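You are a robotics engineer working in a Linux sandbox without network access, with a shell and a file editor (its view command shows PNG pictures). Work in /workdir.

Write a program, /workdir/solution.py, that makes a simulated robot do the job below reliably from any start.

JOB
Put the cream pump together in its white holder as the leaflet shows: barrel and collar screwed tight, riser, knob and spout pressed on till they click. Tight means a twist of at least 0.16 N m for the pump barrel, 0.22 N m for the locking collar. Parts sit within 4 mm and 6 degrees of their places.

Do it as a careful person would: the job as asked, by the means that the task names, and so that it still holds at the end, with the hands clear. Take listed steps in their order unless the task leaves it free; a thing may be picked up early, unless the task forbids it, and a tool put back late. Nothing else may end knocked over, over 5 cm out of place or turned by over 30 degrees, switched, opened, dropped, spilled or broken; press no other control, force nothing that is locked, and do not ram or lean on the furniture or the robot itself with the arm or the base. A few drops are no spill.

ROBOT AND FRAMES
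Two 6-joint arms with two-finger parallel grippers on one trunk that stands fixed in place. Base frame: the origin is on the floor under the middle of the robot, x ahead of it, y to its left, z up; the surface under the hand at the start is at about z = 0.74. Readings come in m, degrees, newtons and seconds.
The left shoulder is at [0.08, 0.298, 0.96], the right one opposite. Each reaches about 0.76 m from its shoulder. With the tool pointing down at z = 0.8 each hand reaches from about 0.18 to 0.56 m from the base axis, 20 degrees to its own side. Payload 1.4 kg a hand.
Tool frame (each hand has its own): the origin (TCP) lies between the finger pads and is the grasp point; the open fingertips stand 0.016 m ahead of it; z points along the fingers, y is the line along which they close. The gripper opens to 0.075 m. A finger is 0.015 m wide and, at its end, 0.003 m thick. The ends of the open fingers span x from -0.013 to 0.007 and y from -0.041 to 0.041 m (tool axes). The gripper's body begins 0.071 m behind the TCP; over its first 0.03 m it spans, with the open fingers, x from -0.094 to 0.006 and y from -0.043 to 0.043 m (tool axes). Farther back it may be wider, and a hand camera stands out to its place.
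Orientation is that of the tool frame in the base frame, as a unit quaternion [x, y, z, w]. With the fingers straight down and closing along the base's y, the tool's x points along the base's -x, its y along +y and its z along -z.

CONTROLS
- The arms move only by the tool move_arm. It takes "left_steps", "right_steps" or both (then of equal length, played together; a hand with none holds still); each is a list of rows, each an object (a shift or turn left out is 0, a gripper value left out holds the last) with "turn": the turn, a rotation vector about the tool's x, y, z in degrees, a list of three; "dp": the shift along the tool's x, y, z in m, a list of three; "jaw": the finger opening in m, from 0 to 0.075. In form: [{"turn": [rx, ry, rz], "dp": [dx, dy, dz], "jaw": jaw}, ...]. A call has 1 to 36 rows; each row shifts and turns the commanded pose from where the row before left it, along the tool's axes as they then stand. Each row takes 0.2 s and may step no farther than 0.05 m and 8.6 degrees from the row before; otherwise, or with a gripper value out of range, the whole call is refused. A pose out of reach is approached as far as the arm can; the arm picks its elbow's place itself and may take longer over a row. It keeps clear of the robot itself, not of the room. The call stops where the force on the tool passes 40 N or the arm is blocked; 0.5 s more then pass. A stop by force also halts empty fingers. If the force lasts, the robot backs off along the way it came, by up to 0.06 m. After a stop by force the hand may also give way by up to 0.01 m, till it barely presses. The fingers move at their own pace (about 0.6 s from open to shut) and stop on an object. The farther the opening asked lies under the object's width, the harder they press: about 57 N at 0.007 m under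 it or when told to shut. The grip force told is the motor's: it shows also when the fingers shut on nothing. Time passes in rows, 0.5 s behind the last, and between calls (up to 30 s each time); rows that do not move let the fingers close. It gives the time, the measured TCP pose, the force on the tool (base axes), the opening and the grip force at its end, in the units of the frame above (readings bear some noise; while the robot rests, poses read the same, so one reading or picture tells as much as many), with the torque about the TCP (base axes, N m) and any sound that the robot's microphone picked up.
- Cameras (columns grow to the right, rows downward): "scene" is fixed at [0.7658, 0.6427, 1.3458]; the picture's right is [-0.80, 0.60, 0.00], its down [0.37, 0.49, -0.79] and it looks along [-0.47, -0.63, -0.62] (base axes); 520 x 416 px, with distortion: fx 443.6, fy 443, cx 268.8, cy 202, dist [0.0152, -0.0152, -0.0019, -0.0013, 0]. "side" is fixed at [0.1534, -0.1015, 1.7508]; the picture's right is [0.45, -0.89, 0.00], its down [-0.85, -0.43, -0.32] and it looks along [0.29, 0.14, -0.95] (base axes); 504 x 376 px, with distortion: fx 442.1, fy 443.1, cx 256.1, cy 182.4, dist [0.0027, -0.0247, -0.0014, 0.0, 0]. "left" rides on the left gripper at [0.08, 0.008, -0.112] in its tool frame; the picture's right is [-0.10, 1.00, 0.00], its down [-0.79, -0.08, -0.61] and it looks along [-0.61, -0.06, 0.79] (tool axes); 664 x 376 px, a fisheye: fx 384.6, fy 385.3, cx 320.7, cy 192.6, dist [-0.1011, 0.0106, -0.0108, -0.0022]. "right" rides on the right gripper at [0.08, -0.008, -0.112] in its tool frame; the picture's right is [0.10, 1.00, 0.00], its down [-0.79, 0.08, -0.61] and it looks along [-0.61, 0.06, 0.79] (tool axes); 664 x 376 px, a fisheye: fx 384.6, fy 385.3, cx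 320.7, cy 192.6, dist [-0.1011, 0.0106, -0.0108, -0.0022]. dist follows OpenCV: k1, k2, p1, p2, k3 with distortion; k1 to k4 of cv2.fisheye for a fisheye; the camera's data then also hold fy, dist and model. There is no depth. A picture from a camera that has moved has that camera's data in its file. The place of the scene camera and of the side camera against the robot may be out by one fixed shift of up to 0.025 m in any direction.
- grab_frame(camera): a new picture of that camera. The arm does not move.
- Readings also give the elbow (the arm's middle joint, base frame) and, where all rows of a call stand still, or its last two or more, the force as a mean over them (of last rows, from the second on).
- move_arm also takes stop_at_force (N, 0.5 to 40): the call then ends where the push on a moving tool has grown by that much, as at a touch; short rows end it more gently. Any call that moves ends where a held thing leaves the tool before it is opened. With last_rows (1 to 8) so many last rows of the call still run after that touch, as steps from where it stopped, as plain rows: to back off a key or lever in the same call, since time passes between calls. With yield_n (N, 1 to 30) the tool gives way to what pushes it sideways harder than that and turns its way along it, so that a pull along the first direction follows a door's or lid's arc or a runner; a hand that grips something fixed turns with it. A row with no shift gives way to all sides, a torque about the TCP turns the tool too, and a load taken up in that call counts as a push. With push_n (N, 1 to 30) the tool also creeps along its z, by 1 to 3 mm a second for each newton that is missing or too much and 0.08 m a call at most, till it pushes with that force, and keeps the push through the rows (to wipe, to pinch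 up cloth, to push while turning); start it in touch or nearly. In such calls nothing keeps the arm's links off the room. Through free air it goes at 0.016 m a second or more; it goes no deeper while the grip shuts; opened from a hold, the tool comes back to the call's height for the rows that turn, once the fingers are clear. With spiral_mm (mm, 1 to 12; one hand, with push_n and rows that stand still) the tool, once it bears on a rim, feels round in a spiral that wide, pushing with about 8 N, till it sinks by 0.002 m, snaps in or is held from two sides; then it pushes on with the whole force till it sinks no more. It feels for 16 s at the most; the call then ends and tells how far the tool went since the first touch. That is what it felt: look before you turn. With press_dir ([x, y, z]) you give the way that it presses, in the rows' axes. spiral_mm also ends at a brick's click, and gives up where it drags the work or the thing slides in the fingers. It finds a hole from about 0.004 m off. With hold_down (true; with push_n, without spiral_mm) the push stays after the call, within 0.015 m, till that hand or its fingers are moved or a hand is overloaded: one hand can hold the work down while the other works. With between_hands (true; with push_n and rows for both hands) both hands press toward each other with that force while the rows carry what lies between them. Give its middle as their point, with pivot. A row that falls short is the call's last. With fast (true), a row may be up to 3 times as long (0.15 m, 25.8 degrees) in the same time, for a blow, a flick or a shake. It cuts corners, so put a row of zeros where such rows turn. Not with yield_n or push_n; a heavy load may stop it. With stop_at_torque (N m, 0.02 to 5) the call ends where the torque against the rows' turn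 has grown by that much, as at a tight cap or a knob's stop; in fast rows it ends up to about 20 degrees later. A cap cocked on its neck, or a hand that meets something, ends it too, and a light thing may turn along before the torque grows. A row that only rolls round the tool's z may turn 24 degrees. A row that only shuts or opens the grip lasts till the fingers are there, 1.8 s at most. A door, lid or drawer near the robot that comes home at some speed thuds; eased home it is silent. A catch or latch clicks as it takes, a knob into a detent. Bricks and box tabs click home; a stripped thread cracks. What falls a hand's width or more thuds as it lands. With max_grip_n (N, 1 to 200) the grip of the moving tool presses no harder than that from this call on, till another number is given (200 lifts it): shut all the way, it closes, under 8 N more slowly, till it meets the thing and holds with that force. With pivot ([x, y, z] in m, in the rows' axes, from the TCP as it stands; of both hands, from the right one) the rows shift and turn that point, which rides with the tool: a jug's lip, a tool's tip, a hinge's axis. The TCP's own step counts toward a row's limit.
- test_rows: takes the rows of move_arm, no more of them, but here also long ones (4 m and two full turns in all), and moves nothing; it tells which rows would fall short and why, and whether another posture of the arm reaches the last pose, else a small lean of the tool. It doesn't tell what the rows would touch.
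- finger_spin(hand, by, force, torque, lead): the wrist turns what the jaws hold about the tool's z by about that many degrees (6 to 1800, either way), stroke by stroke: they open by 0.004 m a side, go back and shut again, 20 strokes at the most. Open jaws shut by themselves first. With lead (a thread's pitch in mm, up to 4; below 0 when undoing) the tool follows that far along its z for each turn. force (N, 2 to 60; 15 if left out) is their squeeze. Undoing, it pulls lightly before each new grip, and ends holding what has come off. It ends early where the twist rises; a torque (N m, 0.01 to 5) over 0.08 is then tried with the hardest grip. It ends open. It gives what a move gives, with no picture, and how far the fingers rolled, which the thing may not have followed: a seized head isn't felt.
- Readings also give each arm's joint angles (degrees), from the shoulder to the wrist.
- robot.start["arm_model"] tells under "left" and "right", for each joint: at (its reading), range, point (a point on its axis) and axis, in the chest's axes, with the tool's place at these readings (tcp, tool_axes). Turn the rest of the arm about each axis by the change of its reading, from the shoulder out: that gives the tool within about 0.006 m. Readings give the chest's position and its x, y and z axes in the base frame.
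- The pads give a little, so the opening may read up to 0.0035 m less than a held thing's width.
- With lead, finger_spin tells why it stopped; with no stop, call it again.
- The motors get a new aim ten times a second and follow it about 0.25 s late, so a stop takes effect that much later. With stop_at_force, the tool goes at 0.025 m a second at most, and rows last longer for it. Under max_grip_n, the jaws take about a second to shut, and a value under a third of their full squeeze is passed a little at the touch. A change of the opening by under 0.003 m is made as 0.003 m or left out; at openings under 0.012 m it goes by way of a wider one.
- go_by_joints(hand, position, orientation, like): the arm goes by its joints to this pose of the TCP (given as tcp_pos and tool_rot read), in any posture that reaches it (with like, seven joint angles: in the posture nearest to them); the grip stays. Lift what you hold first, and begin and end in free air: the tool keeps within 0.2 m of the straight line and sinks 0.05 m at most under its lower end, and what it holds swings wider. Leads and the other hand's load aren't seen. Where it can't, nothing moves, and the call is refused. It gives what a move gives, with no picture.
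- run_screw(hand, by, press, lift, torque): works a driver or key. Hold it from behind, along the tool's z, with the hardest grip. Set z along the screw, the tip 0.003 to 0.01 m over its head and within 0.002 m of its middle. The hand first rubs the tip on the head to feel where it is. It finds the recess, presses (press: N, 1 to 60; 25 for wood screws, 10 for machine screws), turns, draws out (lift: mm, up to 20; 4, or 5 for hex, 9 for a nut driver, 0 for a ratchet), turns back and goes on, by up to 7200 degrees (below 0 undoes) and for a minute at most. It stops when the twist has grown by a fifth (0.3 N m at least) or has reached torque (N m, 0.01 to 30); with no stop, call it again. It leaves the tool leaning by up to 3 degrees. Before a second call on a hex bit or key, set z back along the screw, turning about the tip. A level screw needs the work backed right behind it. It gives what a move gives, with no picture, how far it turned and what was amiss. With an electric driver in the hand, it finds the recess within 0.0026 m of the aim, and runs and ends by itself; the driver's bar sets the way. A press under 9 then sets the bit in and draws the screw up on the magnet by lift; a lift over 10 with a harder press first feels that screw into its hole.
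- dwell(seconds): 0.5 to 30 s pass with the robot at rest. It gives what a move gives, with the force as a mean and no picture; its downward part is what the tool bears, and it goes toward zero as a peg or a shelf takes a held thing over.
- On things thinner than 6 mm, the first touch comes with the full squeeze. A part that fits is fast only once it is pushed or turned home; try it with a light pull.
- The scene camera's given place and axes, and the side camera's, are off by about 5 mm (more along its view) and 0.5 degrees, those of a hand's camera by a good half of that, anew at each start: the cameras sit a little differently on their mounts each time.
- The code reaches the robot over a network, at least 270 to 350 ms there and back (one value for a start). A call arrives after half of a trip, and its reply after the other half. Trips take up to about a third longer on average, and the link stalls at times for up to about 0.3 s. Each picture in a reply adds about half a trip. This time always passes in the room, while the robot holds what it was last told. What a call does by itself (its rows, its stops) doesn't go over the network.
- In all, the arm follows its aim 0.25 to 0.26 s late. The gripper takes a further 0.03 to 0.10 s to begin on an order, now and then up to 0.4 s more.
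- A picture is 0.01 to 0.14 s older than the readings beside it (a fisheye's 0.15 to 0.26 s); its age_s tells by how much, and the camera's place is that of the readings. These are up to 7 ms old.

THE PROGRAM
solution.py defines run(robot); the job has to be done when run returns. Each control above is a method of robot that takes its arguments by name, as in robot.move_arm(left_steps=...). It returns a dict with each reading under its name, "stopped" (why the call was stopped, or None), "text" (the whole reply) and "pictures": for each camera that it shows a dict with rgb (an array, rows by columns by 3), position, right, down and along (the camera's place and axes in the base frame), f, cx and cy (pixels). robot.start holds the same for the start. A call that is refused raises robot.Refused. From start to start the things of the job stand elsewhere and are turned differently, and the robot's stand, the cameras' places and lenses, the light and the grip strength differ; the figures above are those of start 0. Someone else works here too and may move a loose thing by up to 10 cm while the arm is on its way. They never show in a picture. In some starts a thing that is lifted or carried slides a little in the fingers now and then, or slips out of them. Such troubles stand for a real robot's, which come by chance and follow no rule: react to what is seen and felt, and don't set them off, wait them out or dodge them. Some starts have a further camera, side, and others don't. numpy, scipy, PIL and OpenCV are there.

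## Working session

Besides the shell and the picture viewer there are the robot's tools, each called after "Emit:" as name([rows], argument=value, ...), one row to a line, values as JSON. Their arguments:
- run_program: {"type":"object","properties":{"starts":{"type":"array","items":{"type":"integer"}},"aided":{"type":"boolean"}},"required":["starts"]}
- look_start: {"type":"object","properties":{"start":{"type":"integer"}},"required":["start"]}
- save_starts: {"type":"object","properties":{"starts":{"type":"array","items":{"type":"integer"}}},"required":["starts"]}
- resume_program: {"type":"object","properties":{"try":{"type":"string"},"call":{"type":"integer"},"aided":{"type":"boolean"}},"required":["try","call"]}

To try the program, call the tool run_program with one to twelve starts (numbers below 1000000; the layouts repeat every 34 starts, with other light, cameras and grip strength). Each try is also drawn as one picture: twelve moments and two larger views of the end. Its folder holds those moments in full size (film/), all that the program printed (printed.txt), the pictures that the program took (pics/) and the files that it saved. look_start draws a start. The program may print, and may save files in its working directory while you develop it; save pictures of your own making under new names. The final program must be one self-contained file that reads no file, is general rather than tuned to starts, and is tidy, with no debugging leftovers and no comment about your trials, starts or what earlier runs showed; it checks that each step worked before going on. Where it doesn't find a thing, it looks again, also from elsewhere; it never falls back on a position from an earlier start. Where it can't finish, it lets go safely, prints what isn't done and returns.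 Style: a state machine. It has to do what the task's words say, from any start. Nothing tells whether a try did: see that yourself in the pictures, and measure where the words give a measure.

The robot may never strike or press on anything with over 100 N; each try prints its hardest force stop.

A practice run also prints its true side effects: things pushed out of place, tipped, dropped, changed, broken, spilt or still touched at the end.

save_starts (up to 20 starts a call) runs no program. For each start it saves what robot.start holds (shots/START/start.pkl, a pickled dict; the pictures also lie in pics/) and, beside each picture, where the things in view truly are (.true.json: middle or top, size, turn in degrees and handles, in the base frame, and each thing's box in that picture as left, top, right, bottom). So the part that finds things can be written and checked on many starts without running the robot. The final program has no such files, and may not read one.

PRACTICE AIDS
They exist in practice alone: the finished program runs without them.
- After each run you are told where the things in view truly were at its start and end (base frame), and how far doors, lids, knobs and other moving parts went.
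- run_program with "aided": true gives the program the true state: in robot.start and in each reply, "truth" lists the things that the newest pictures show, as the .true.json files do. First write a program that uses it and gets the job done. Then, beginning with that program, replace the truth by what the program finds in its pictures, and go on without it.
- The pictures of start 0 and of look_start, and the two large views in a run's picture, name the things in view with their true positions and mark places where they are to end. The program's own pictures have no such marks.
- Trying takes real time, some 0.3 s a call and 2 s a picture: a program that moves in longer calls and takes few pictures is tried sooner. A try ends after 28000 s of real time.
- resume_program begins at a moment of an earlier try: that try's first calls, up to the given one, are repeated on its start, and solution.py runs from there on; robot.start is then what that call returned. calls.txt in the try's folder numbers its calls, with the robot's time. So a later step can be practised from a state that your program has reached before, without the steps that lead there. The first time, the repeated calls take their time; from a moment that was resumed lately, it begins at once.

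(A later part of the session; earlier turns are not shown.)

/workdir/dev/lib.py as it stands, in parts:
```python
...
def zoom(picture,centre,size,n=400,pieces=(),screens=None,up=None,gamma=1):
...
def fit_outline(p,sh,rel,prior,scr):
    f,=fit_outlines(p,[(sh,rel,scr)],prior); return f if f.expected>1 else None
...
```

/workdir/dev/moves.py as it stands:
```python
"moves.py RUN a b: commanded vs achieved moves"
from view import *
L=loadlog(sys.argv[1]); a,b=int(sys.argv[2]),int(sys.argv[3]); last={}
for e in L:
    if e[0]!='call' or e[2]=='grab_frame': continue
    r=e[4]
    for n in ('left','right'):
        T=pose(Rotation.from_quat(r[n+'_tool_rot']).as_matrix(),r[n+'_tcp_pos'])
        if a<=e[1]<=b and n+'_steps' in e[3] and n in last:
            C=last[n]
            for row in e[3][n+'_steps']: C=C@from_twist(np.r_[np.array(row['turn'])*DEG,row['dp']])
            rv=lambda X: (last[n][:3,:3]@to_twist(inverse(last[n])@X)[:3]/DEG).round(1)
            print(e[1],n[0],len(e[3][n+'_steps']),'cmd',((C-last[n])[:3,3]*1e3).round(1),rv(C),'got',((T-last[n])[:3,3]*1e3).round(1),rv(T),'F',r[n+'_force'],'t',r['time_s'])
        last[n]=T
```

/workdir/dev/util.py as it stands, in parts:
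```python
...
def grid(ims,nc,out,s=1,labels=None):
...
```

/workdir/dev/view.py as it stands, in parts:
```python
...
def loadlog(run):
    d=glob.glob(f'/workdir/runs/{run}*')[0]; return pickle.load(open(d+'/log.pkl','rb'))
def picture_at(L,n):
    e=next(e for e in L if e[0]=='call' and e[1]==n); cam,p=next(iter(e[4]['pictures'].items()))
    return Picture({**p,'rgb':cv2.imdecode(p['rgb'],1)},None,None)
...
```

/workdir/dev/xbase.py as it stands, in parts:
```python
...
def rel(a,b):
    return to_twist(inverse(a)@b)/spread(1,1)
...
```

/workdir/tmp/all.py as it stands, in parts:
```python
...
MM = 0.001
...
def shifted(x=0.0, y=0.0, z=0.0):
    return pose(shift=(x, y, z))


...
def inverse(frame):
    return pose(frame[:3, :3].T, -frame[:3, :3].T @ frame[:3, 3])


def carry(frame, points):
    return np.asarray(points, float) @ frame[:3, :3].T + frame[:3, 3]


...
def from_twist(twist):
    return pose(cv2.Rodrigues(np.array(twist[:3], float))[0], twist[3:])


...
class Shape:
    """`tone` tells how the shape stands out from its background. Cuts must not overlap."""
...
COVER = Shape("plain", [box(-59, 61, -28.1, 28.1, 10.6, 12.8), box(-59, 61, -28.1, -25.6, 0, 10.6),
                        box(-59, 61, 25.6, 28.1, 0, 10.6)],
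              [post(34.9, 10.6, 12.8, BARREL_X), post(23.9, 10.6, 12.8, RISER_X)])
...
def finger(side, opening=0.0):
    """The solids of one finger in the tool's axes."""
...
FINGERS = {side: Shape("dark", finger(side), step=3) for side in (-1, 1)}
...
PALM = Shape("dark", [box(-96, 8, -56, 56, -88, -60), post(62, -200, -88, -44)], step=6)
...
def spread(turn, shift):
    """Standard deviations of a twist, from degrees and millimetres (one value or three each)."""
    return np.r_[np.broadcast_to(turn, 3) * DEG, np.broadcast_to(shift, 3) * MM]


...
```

```bash
cd /workdir/dev && python moves.py 027 34 46; python view.py 027 29,29p,30,30p cover 0.17; ls ../runs/027_start0/film
```

```text
34 r 2 cmd [ 0.   0.  -5.7] [0. 0. 0.] got [-1.1  0.1 -8.2] [-0.1  0.3 -0.1] F [5.8, 3.5, -0.4] t 696.3
35 r 3 cmd [-0.  -0.  -8.2] [0. 0. 0.] got [ 1.1  0.3 -6.6] [ 0.1 -0.1  0.1] F [4.0, 1.6, 0.4] t 697.8
36 r 3 cmd [-0.  -0.  -6.6] [0. 0. 0.] got [-0.8 -0.9 -8. ] [-0.2  0.2 -0.1] F [6.7, 3.7, 0.9] t 699.2
37 r 3 cmd [-0.1 -0.  -8. ] [0. 0. 0.] got [ 0.6  1.1 -5.3] [ 0.2 -0.2  0.1] F [0.9, -0.7, 1.1] t 700.6
38 r 2 cmd [-0.  -0.  -5.3] [0. 0. 0.] got [-0.1  0.  -0.7] [ 0.3 -0.3 -0.3] F [6.4, 1.5, 8.1] t 701.9
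39 r 6 cmd [-0.6  1.2  2.1] [0. 0. 0.] got [-0.2  1.1  0. ] [ 0.   0.2 -0. ] F [5.8, 1.4, 7.1] t 703.9
40 r 6 cmd [ 1.6 -3.1 -0. ] [0. 0. 0.] got [ 1.3 -2.4  0.3] [-0.  -0.1 -0.3] F [-8.2, -4.0, -0.1] t 705.9
41 r 6 cmd [-2.8  4.1  0. ] [0. 0. 0.] got [-1.4  2.5  0. ] [-0.1 -0.2  0.3] F [5.8, 2.0, 7.3] t 708.0
42 r 6 cmd [ 0.4 -5.6 -0. ] [0. 0. 0.] got [ 1.5 -2.6  0.4] [ 0.3 -0.3 -0.2] F [-2.3, -0.5, 2.4] t 710.0
43 r 6 cmd [4.4 3.9 0.1] [0. 0. 0.] got [ 0.   1.1 -0.7] [-0.3  1.   0.1] F [-5.4, -3.7, 2.0] t 712.0
44 r 6 cmd [-5.6  2.6  0.1] [0. 0. 0.] got [-1.7  1.9  0.4] [-0.  -0.8  0. ] F [7.2, 2.0, 7.5] t 714.1
45 r 6 cmd [-1.2 -6.2 -0. ] [0. 0. 0.] got [ 0.9 -2.3  0.2] [ 0.5 -0.7 -0. ] F [7.5, 4.4, 6.5] t 716.1
46 r 6 cmd [ 6.4 -0.7  0.1] [0. 0. 0.] got [ 1.8 -1.  -0.3] [0.  1.2 0. ] F [-9.0, -3.0, 1.0] t 718.1
00_510s.png
01_540s.png
02_540s.png
03_569s.png
04_599s.png
05_599s.png
06_632s.png
07_632s.png
08_669s.png
09_706s.png
10_706s.png
11_718s.png
```

View /workdir/tmp/a.png

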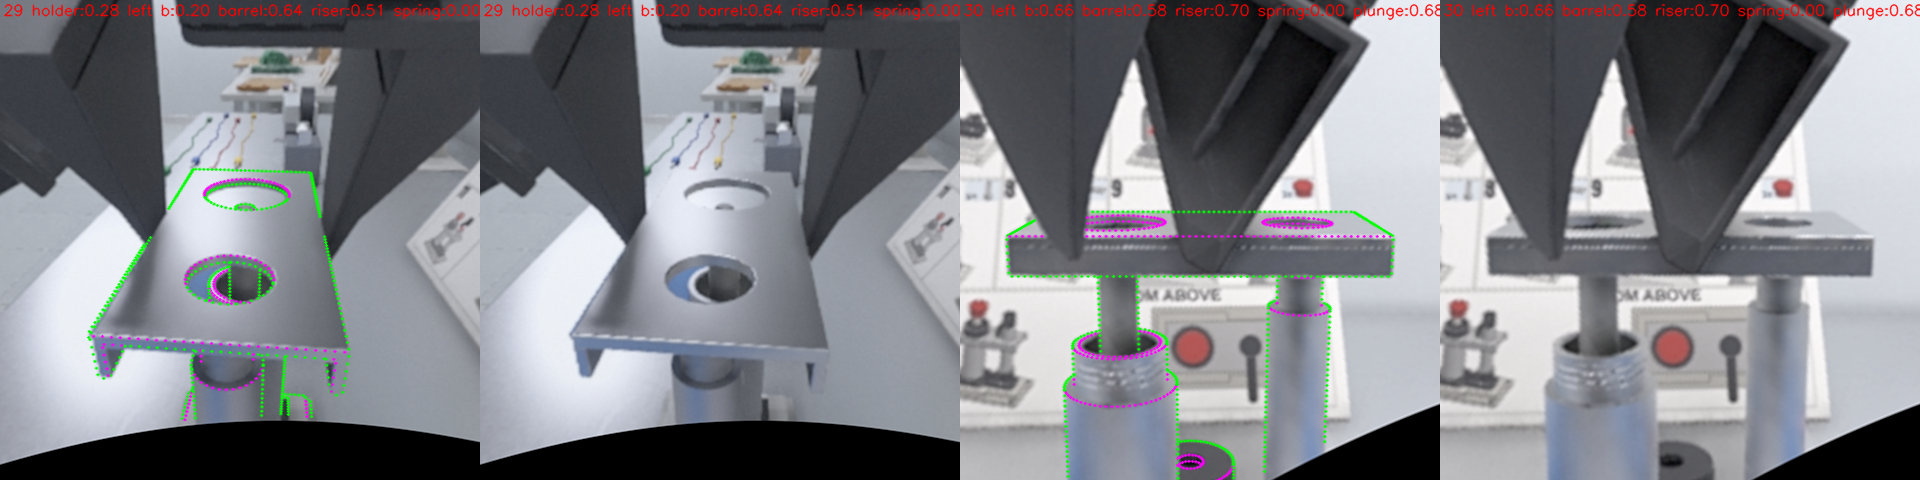

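```bash
cd /workdir/dev && cat > t25.py <<'E'
from view import *
L=loadlog('027'); ims=[]; labs=[]
for e in L:
    if e[0]=='fit' and e[3]=='cover': print(e[1],e[2][0],'%.2f'%e[6],'innov',rel(e[4],e[5]).round(1),'left',rel(e[11],e[5]).round(1))
for n in (10,29):
    p=picture_at(L,n); F=[e for e in L if e[0]=='fit' and e[1]==n]; e=[e for e in F if e[3]=='cover'][-1]
    hand=inverse(e[8])@e[10]; scr=[(PALM,hand)]+[(FINGERS[s],hand@shifted(y=s*e[9]/2)) for s in (-1,1)]
    R=[]
    for k in range(8):
        g=e[5]@from_twist(np.random.default_rng(k).normal(size=6)*spread(1,2))
        f=fit_outline(p,COVER,g,np.diag(spread(2,4)**2),scr); R.append((f.share,f.relative))
    m=max(R,key=lambda r:r[0]); print(n,np.round([r[0] for r in R],2),rel(e[5],m[1]).round(1),'in hand',rel(e[10],e[8]@m[1]).round(1))
    J=Shape('dark',finger(-1,e[9]/MM)+finger(1,e[9]/MM))
    ims.append(zoom(p,carry(e[5],COVER.centre),0.15,700,[(COVER,m[1]),(J,hand)],[(PALM,hand)],e[8][2,:3],0.7)); labs.append(n)
grid(ims,4,'/workdir/tmp/a.png',1,labs)
E
python t25.py
```

```text
2 r 0.72 innov [-0.2  0.5  0.1 -2.6 -2.4  2.7] left [ 0.  -0.   0.   0.5  0.1  0.5]
4 r 0.60 innov [ 0.5 -0.3  0.   0.   0.1  0.1] left [ 0.1 -0.2  0.   0.2  0.   0.1]
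6 r 0.56 innov [ 0.2 -0.1 -0.1 -0.7  0.6 -0.3] left [ 0.1 -0.1 -0.  -0.2  0.1 -0.1]
10 r 0.52 innov [ 0.3 -0.2  0.1 -1.3 -0.2  0.5] left [ 0.  -0.  -0.  -0.2 -0.1 -0.1]
14 r 0.45 innov [-0.3  0.3 -0.   1.1 -0.3  0.4] left [-0.1  0.  -0.   0.  -0.1  0. ]
15 l 0.72 innov [-0.  -0.  -0.8  1.1  5.4 -1. ] left [ 0.1 -0.1 -0.7  1.2  5.  -0.5]
21 r 0.46 innov [ 0.  -0.1 -0.1 -1.6  0.1 -0.6] left [ 0.  -0.1 -0.1 -1.   0.  -0.4]
22 l 0.71 innov [ 0.3 -0.2  0.1 -0.8 -0.8 -0.1] left [ 0.2 -0.1  0.  -0.1 -0.6  0.1]
25 r 0.46 innov [-0.1 -0.  -0.1 -0.8 -0.  -0.3] left [-0.1 -0.  -0.  -0.6 -0.  -0.2]
26 l 0.70 innov [ 0.2 -0.1 -0.  -0.5 -0.8  0. ] left [ 0.1 -0.1 -0.  -0.2 -0.7  0.1]
29 r 0.46 innov [-0.   0.3  0.   0.5 -0.1  0.1] left [-0.   0.2  0.   0.4 -0.   0.1]
30 l 0.70 innov [ 0.1 -0.2 -0.  -0.5 -0.6  0.2] left [ 0.  -0.2 -0.  -0.2 -0.5  0.1]
10 [0.52 0.52 0.52 0.52 0.52 0.52 0.52 0.52] [-0.  0.  0. -0. -0. -0.] in hand [-173.5    0.2   47.1    0.7    0.2   20.2]
29 [0.46 0.46 0.46 0.46 0.46 0.46 0.46 0.46] [ 0.1 -0.  -0.   0.1  0.   0. ] in hand [-173.9    0.1   46.5    1.3    0.3   19.6]
```

View /workdir/tmp/a.png

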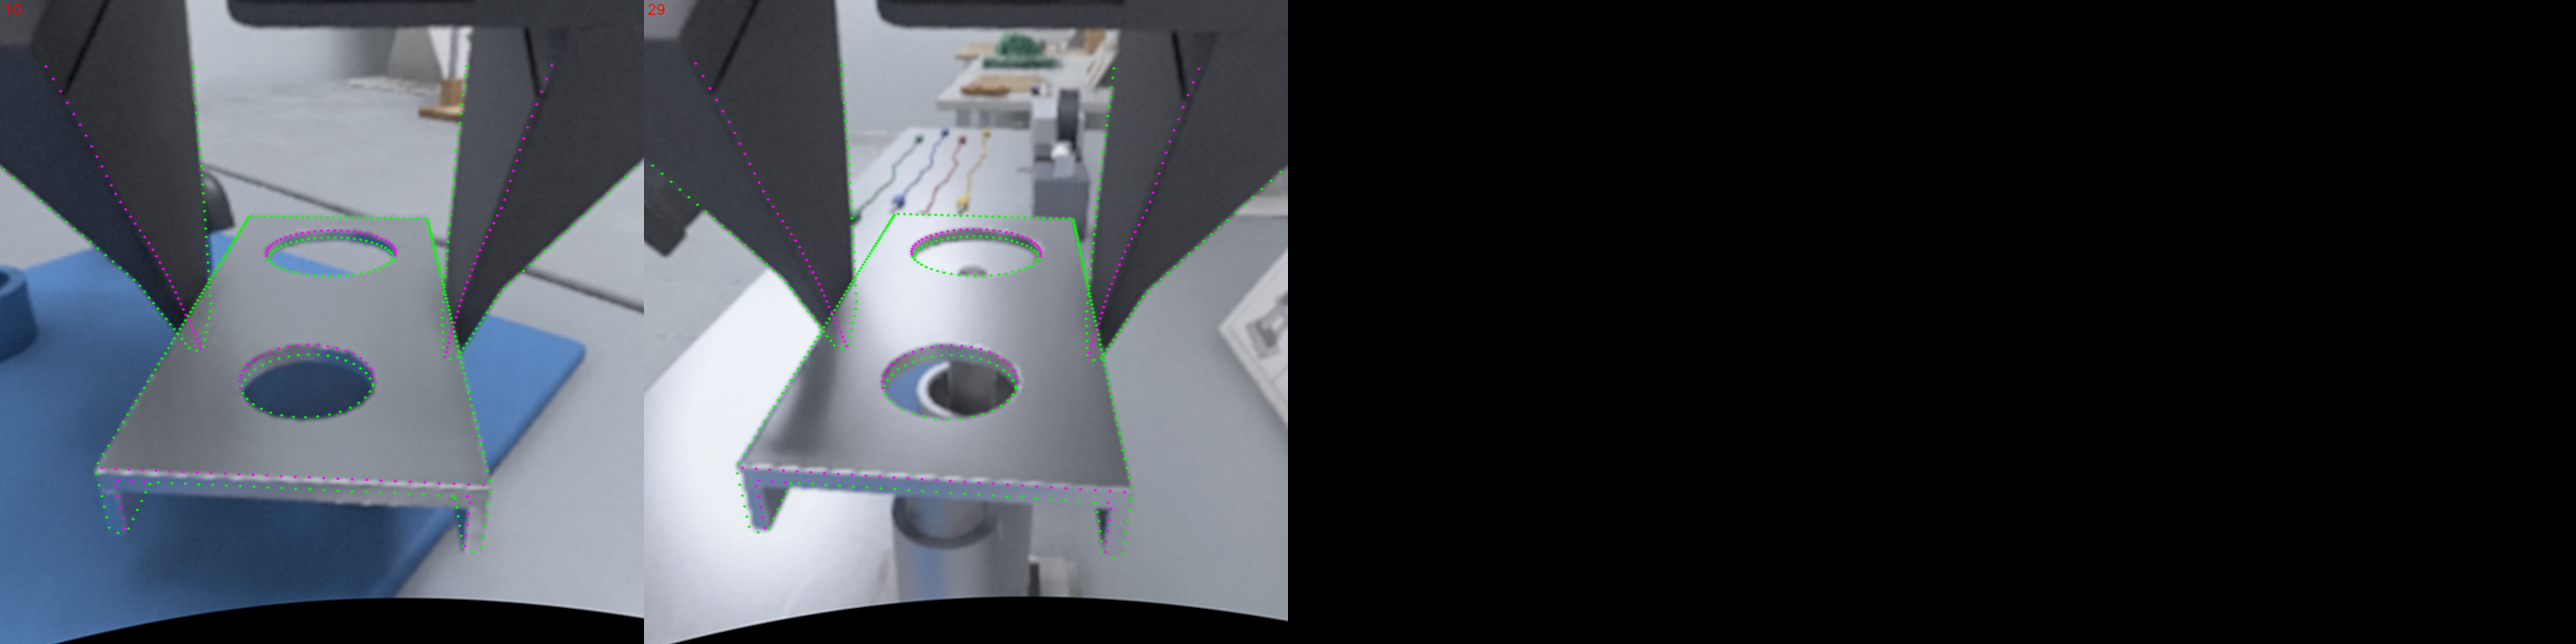

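```bash
cd /workdir && ls && wc -l src/*.py dev/*.py
```

```text
build.sh
dev
kin.py
pics
runs
shots
solution.py
src
start0
tmp
truth.py
up.py
   105 src/00_head.py
   205 src/10_shapes.py
    55 src/15_models.py
   136 src/20_camera.py
    69 src/25_fit.py
   189 src/30_belief.py
    98 src/35_hand.py
    68 src/38_terrain.py
    76 src/40_world.py
   155 src/50_arm.py
   124 src/55_grasp.py
    26 src/65_steps.py
   102 src/70_cell.py
   122 src/72_join.py
    99 dev/base.py
    54 dev/cal1.py
    40 dev/cal2.py
    21 dev/calm.py
    22 dev/e1.py
    32 dev/e2.py
    27 dev/e3.py
    27 dev/fake.py
    52 dev/free.py
    30 dev/hooks.py
    37 dev/lib.py
    14 dev/moves.py
    13 dev/plot.py
    31 dev/refine.py
    75 dev/reg.py
    33 dev/replay.py
     4 dev/show.py
    24 dev/t1.py
    18 dev/t10.py
    14 dev/t11.py
    23 dev/t12.py
     5 dev/t13.py
    20 dev/t14.py
    19 dev/t15.py
    14 dev/t16.py
     8 dev/t17.py
    12 dev/t18.py
    12 dev/t19.py
    19 dev/t2.py
    12 dev/t20.py
     4 dev/t21.py
    14 dev/t22.py
    15 dev/t23.py
    10 dev/t24.py
    15 dev/t25.py
    10 dev/t3.py
    21 dev/t4.py
    36 dev/t5.py
    13 dev/t6.py
    28 dev/t7.py
     8 dev/t8.py
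    31 dev/t9.py
    25 dev/util.py
    17 dev/v1.py
    24 dev/view.py
    23 dev/x1.py
    11 dev/x2.py
    19 dev/x3.py
     5 dev/x4.py
     6 dev/xb.py
   109 dev/xbase.py
  2785 total
```

```bash
cd /workdir && cat src/00_head.py src/10_shapes.py src/15_models.py
```

```text
"""Assembles the cream pump in its holder.

The hand cameras find the parts by matching the edges of their known shapes. One Kalman filter
holds the poses of all things together with the errors of the arms and of the camera mounts. A
state machine takes the parts in the leaflet's order, and checks each one before it goes on.
"""
import itertools
from dataclasses import dataclass
from functools import lru_cache

import cv2
import numpy as np
from scipy.linalg import block_diag
from scipy.spatial import ConvexHull
from scipy.spatial.transform import Rotation

MM = 0.001
DEG = np.pi / 180
TABLE = 0.74
EX, EY, EZ = np.eye(3)


# ---------------------------------------------------------------------------------------------
# Poses are 4 x 4 matrices. A twist is a small turn (3) and a shift (3) in a pose's own axes.
# ---------------------------------------------------------------------------------------------

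def pose(turn=None, shift=None):
    result = np.eye(4)
    if turn is not None:
        result[:3, :3] = turn
    if shift is not None:
        result[:3, 3] = shift
    return result


def shifted(x=0.0, y=0.0, z=0.0):
    return pose(shift=(x, y, z))


def turned(axis, angle):
    return pose(cv2.Rodrigues(np.asarray(axis, float) * angle)[0])


def inverse(frame):
    return pose(frame[:3, :3].T, -frame[:3, :3].T @ frame[:3, 3])


def carry(frame, points):
    return np.asarray(points, float) @ frame[:3, :3].T + frame[:3, 3]


def carry_all(frames, points):
    return points @ frames[:, :3, :3].transpose(0, 2, 1) + frames[:, None, :3, 3]


def from_twist(twist):
    return pose(cv2.Rodrigues(np.array(twist[:3], float))[0], twist[3:])


def to_twist(frame):
    return np.r_[Rotation.from_matrix(frame[:3, :3]).as_rotvec(), frame[:3, 3]]


def adjoint(frame):
    """Takes a twist in the axes of `frame` to the axes that `frame` is given in."""
    result = np.zeros((6, 6))
    result[:3, :3] = result[3:, 3:] = frame[:3, :3]
    result[3:, :3] = np.cross(frame[:3, 3], frame[:3, :3].T).T
    return result


def length(vectors):
    return np.sqrt((np.asarray(vectors) ** 2).sum(-1))


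def unit(vectors):
    return vectors / (length(vectors)[..., None] + 1e-12)


def angle_between(a, b):
    return np.arctan2(length(np.cross(a, b)), np.dot(a, b))


def swing(a, b):
    """The shortest turn that takes direction a to direction b."""
    return turned(unit(np.cross(a, b)), angle_between(a, b))


def heading(vector):
    return np.arctan2(vector[1], vector[0])


def wrapped(angle):
    return (angle + np.pi) % (2 * np.pi) - np.pi


def blend(start, end, share):
    return start @ from_twist(to_twist(inverse(start) @ end) * share)


def about(point, turn):
    """A turn about a point of the base frame."""
    return shifted(*point) @ turn @ shifted(*-np.asarray(point))


# ---------------------------------------------------------------------------------------------
# Shapes: convex solids less cuts, dimensioned in millimetres.
# ---------------------------------------------------------------------------------------------

def along_line(start, end, step):
    count = max(1, round(length(end - start) / step))
    return start + (np.arange(count)[:, None] + 0.5) / count * (end - start)


def round_about(radius, step):
    count = max(12, round(2 * np.pi * radius / step))
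    angles = (np.arange(count) + 0.5) / count * 2 * np.pi
    return np.c_[np.cos(angles), np.sin(angles), np.zeros(count)]


class Hull:
    """The convex solid between two quadrilaterals with matching corners."""

    def __init__(self, lower, upper):
        lower, upper = np.array(lower, float) * MM, np.array(upper, float) * MM
        self.corners = np.vstack([lower, upper])
        self.planes = np.unique(ConvexHull(self.corners).equations.round(8), axis=0)
        self.lines = [*zip(lower, np.roll(lower, 1, 0)), *zip(upper, np.roll(upper, 1, 0)),
                      *zip(lower, upper)]

    def distance(self, points):
        return (points @ self.planes[:, :3].T + self.planes[:, 3]).max(-1)

    def crossing(self, eye, rays):
        """How far along each ray it enters and leaves the solid."""
        rate = rays @ self.planes[:, :3].T + 1e-12
        reach = -(self.planes[:, :3] @ eye + self.planes[:, 3]) / rate
        return np.where(rate < 0, reach, -np.inf).max(1), np.where(rate > 0, reach, np.inf).min(1)

    def edges(self, step):
        """Points on the sharp edges, with the direction of the edge."""
        runs = [(along_line(a, b, step), unit(b - a)) for a, b in self.lines]
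        return np.vstack([np.c_[points, np.tile(way, (len(points), 1))] for points, way in runs])

    def limbs(self, eye, step):
        """Points where a curved face turns away from the eye, with direction and normal."""
        return np.empty((0, 9))

    def skin(self, step):
        grid = self.corners[[0, 1, 3, 2, 4, 5, 7, 6]].reshape(2, 2, 2, 3)
        for axis in range(3):
            start, end = np.split(grid, 2, axis)
            count = 2 + int(length(end - start).max() / step)
            grid = np.concatenate(np.linspace(start, end, count), axis)
        outside = np.ones(grid.shape[:3], bool)
        outside[1:-1, 1:-1, 1:-1] = False
        return grid[outside]


class Cylinder:
    def __init__(self, diameter, start, end):
        start, end = np.array(start, float) * MM, np.array(end, float) * MM
        self.radius, self.height = diameter * MM / 2, length(end - start)
        self.frame = pose(shift=start) @ swing(EZ, unit(end - start))
        self.back = inverse(self.frame)

    def distance(self, points):
        local = carry(self.back, points)
        out = length(local[..., :2]) - self.radius
        beyond = abs(local[..., 2] - self.height / 2) - self.height / 2
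        return np.where((out > 0) & (beyond > 0), np.hypot(out, beyond), np.maximum(out, beyond))

    def crossing(self, eye, rays):
        eye, rays = carry(self.back, eye), rays @ self.frame[:3, :3] + 1e-12
        spread = (rays[:, :2] ** 2).sum(1)
        middle = -(rays[:, :2] @ eye[:2]) / spread
        half = np.sqrt(np.maximum(middle ** 2 - (eye[:2] @ eye[:2] - self.radius ** 2) / spread, 0))
        ends = (np.array([[0], [self.height]]) - eye[2]) / rays[:, 2]
        return np.maximum(middle - half, ends.min(0)), np.minimum(middle + half, ends.max(0))

    def edges(self, step):
        ring = round_about(self.radius, step)
        ways = np.cross(EZ, ring) @ self.frame[:3, :3].T
        return np.vstack([np.c_[carry(self.frame, ring * self.radius + EZ * z), ways]
                          for z in (0, self.height)])

    def limbs(self, eye, step):
        eye = carry(self.back, eye)
        if length(eye[:2]) <= self.radius:
            return np.empty((0, 9))
        angles = heading(eye) + np.arccos(self.radius / length(eye[:2])) * np.array([-1, 1])
        axis = along_line(0 * EZ, EZ * self.height, step)
        normals = np.repeat(np.c_[np.cos(angles), np.sin(angles), [0, 0]], len(axis), 0)
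        points = carry(self.frame, np.tile(axis, (2, 1)) + normals * self.radius)
        return np.c_[points, np.tile(self.frame[:3, 2], (len(points), 1)),
                     normals @ self.frame[:3, :3].T]

    def skin(self, step):
        ring = round_about(self.radius, step) * self.radius
        levels = np.linspace(0, self.height, 2 + int(self.height / step))
        return carry(self.frame, np.vstack([ring + EZ * z for z in levels]))


class Sphere:
    def __init__(self, diameter, height):
        self.radius, self.centre = diameter * MM / 2, EZ * height * MM

    def distance(self, points):
        return length(points - self.centre) - self.radius

    def crossing(self, eye, rays):
        eye, spread = eye - self.centre, (rays ** 2).sum(1)
        middle = -(rays @ eye) / spread
        half = np.sqrt(np.maximum(middle ** 2 - (eye @ eye - self.radius ** 2) / spread, 0))
        return middle - half, middle + half

    def edges(self, step):
        return np.empty((0, 6))

    def limbs(self, eye, step):
        toward = unit(eye - self.centre)
        ring = carry(swing(EZ, toward), round_about(self.radius, step))
        normals = unit(ring + toward * self.radius / length(eye - self.centre))
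        return np.c_[self.centre + normals * self.radius, np.cross(toward, ring), normals]

    def skin(self, step):
        return self.centre + self.radius * np.vstack([round_about(self.radius, step), EZ, -EZ])


def rectangle(x0, x1, y0, y1, z):
    return [(x0, y0, z), (x1, y0, z), (x1, y1, z), (x0, y1, z)]


def box(x0, x1, y0, y1, z0, z1):
    return Hull(rectangle(x0, x1, y0, y1, z0), rectangle(x0, x1, y0, y1, z1))


def post(diameter, z0, z1, x=0.0, y=0.0):
    return Cylinder(diameter, (x, y, z0), (x, y, z1))


@dataclass
class Outline:
    """Edge points as one eye sees them, in the shape's own axes."""
    points: np.ndarray
    ways: np.ndarray        # along the edge
    normals: np.ndarray     # out of the shape
    outer: np.ndarray       # true where the background lies on the other side

    def __getitem__(self, keep):
        return Outline(self.points[keep], self.ways[keep], self.normals[keep], self.outer[keep])

    def __len__(self):
        return len(self.points)


class Shape:
    """`tone` tells how the shape stands out from its background. Cuts must not overlap."""

    def __init__(self, tone, solids, cuts=(), marks=(), step=2):
        self.tone, self.solids, self.cuts, self.step = tone, list(solids), list(cuts), step * MM
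        self.skin = np.vstack([solid.skin(3 * self.step) for solid in self.solids])
        self.centre = (self.skin.min(0) + self.skin.max(0)) / 2
        self.radius = length(self.skin - self.centre).max()
        self.creases = np.vstack([self.convex_edges(), *map(self.painted, marks)])

    def distance(self, points):
        result = np.min([solid.distance(points) for solid in self.solids], axis=0)
        for cut in self.cuts:
            result = np.maximum(result, -cut.distance(points))
        return result

    def convex_edges(self):
        """Those edges of the solids and cuts that have air on three sides in the whole."""
        edges = np.vstack([piece.edges(self.step) for piece in self.solids + self.cuts])
        across = unit(np.cross(edges[:, 3:], (0.3, 0.5, 0.8)))
        ring = round_about(1, 0.2)
        around = (ring[:, 0, None, None] * across
                  + ring[:, 1, None, None] * np.cross(edges[:, 3:], across))
        inside = self.distance(edges[:, :3] + 0.2 * MM * around) < 0
        normals = -unit((around * inside[..., None]).sum(0))
        return np.c_[edges, normals][(inside.mean(0) > 0.1) & (inside.mean(0) < 0.4)]

    def painted(self, band):
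        """The borders of a band of another colour round a post."""
        edges = band.edges(self.step)
        outward = unit(np.cross(edges[:, 3:], EZ))
        return np.c_[edges, unit(outward + 0.5 * unit(edges[:, 2:3] - edges[:, 2].mean()) * EZ)]

    def thickness(self, eye, rays, near, far):
        """How much of the shape each ray passes through between `near` and `far`."""
        total = np.zeros(len(rays))
        holes = [cut.crossing(eye, rays) for cut in self.cuts]
        for solid in self.solids:
            enter, leave = solid.crossing(eye, rays)
            enter, leave = np.maximum(enter, near), np.minimum(leave, far)
            total += np.maximum(leave - enter, 0)
            for start, end in holes:
                total -= np.maximum(np.minimum(leave, end) - np.maximum(enter, start), 0)
        return total * length(rays)

    def outline(self, eye):
        rows = np.vstack([self.creases] + [solid.limbs(eye, self.step) for solid in self.solids])
        points, ways, normals = rows[:, :3], rows[:, 3:6], rows[:, 6:]
        rays = points + 0.2 * MM * normals - eye
        seen = self.thickness(eye, rays, 0, 1) < 0.02 * MM
        outer = self.thickness(eye, rays, 1, 9) < 0.02 * MM
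        return Outline(points, ways, normals, outer)[seen]


# The parts stand on z = 0. Holder, body and cover have x toward the riser's end.
BARREL_X, RISER_X = -29.0, 35.0

HOLDER = Shape("plain", [box(-72, 72, -42.6, 42.6, -7, 0), box(-66.8, 8.8, -38.3, 38.3, 0, 10),
                         box(8.8, 66.8, -30.2, 30.2, 0, 10)],
               [box(-55.6, -2.4, -26.7, 26.7, 0, 10), box(-2.4, 55.6, -18.7, 18.7, 0, 10)], step=3)
BODY = Shape("dark", [box(-55, -3.2, -25.9, 25.9, 0, 20.2), box(-3.2, 55, -18, 18, 0, 20.2),
                      post(32.6, 20.2, 30.4, BARREL_X), post(31.8, 20.2, 41.5, RISER_X)],
             [post(16.3, 16, 30.4, BARREL_X), post(22.7, 22, 41.5, RISER_X)])
BALL = Shape("chrome", [Sphere(14, 7)], step=1.2)
BARREL = Shape("plain", [post(41.2, 0, 85.4), post(34.1, 85.4, 101)],
               [post(34, 0, 12), post(29.5, 12, 101)])
RISER = Shape("plain", [post(22, 0, 108.6), post(15.9, 108.6, 121.2)], [post(9.3, 0, 121.2)])
SPRING = Shape("coil", [post(24, 0, 55)])
PLUNGER = Shape("plain", [post(25.6, 0, 13.6), post(13.9, 13.6, 64.8), post(8, 64.8, 75)],
                marks=[post(25.6, 4.7, 8.8)])
COVER = Shape("plain", [box(-59, 61, -28.1, 28.1, 10.6, 12.8), box(-59, 61, -28.1, -25.6, 0, 10.6),
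                        box(-59, 61, 25.6, 28.1, 0, 10.6)],
              [post(34.9, 10.6, 12.8, BARREL_X), post(23.9, 10.6, 12.8, RISER_X)])
COLLAR = Shape("dark", [post(49.5, 0, 20.4)], [post(35, 0, 16.5), post(15.4, 16.5, 20.4)])
KNOB = Shape("red", [post(28.6, 0, 14.8), post(35.5, 14.8, 22.8)])
SPOUT = Shape("dark", [post(24.4, 0, 27.4), Cylinder(10.3, (0, 0, 22), (0, -52.6, 22)),
                       Cylinder(10.3, (0, -50.6, 22), (0, -56, 15.4)), post(10.3, 7.6, 17.4, 0, -56)])

PLATE = box(-120, 120, -100, 100, -8, 0)
BOARD = Shape("blue", [PLATE], step=6)
LEFT_RESTS = Shape("plain", [post(14, 0, 16, 65, 57), post(37, 0, 8, -10, 57),
                             post(14, 0, 8, -85, 57), post(14, 0, 8, -85, 17)],
                   [post(28, 0, 8, -10, 57)])
RIGHT_RESTS = Shape("plain", [post(31, 0, 20, 0, 50), post(22, 0, 16, 75, 75),
                              box(65, 85, 35, 41, 0, 31)])
LEAFLET = Shape("plain", [Hull(rectangle(-210, 210, -96, 96, 0), rectangle(-210, 210, -2, 2, 265))],
                step=12)
# The robot's chest, and the work of others on either side.
SURROUNDINGS = Shape("dark", [box(0, 170, -440, 440, 850, 895), post(100, 895, 1300),
                              box(200, 900, 560, 750, 740, 860), box(200, 900, -750, -660, 740, 860)],
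                     step=50)


def finger(side, opening=0.0):
    """The solids of one finger in the tool's axes."""
    levels = [(-6.1, 5.9, 0, 2.75, 16), (-28.7, 5.5, 0.7, 7.6, -9.8), (-39.1, 5.3, 1.6, 12.3, -21),
              (-57.4, 6, 3.2, 17.1, -34), (-95, 6.7, 3.2, 22.2, -48.5), (-95, 7.4, 4, 24.9, -62)]
    faces = [rectangle(x0, x1, side * (y0 + opening / 2), side * (y1 + opening / 2), z)
             for x0, x1, y0, y1, z in levels]
    return [Hull(a, b) for a, b in zip(faces, faces[1:])]


FINGERS = {side: Shape("dark", finger(side), step=3) for side in (-1, 1)}
FINGERTIPS = {side: finger(side)[0].skin(3.5 * MM) for side in (-1, 1)}
PALM = Shape("dark", [box(-96, 8, -56, 56, -88, -60), post(62, -200, -88, -44)], step=6)
CAMERA = Shape("dark", [box(-14, 70, -10, 10, -126, -112), box(64, 98, -20, 20, -132, -98)], step=4)
LINKS = {1: Shape("plain", [post(90, 70, 290)], step=15),
         2: Shape("plain", [Cylinder(90, (-30, 0, 0), (-60, 0, 245))], step=12),
         3: Shape("dark", [box(-92, 34, -36, 36, -34, 106)], step=8)}
```

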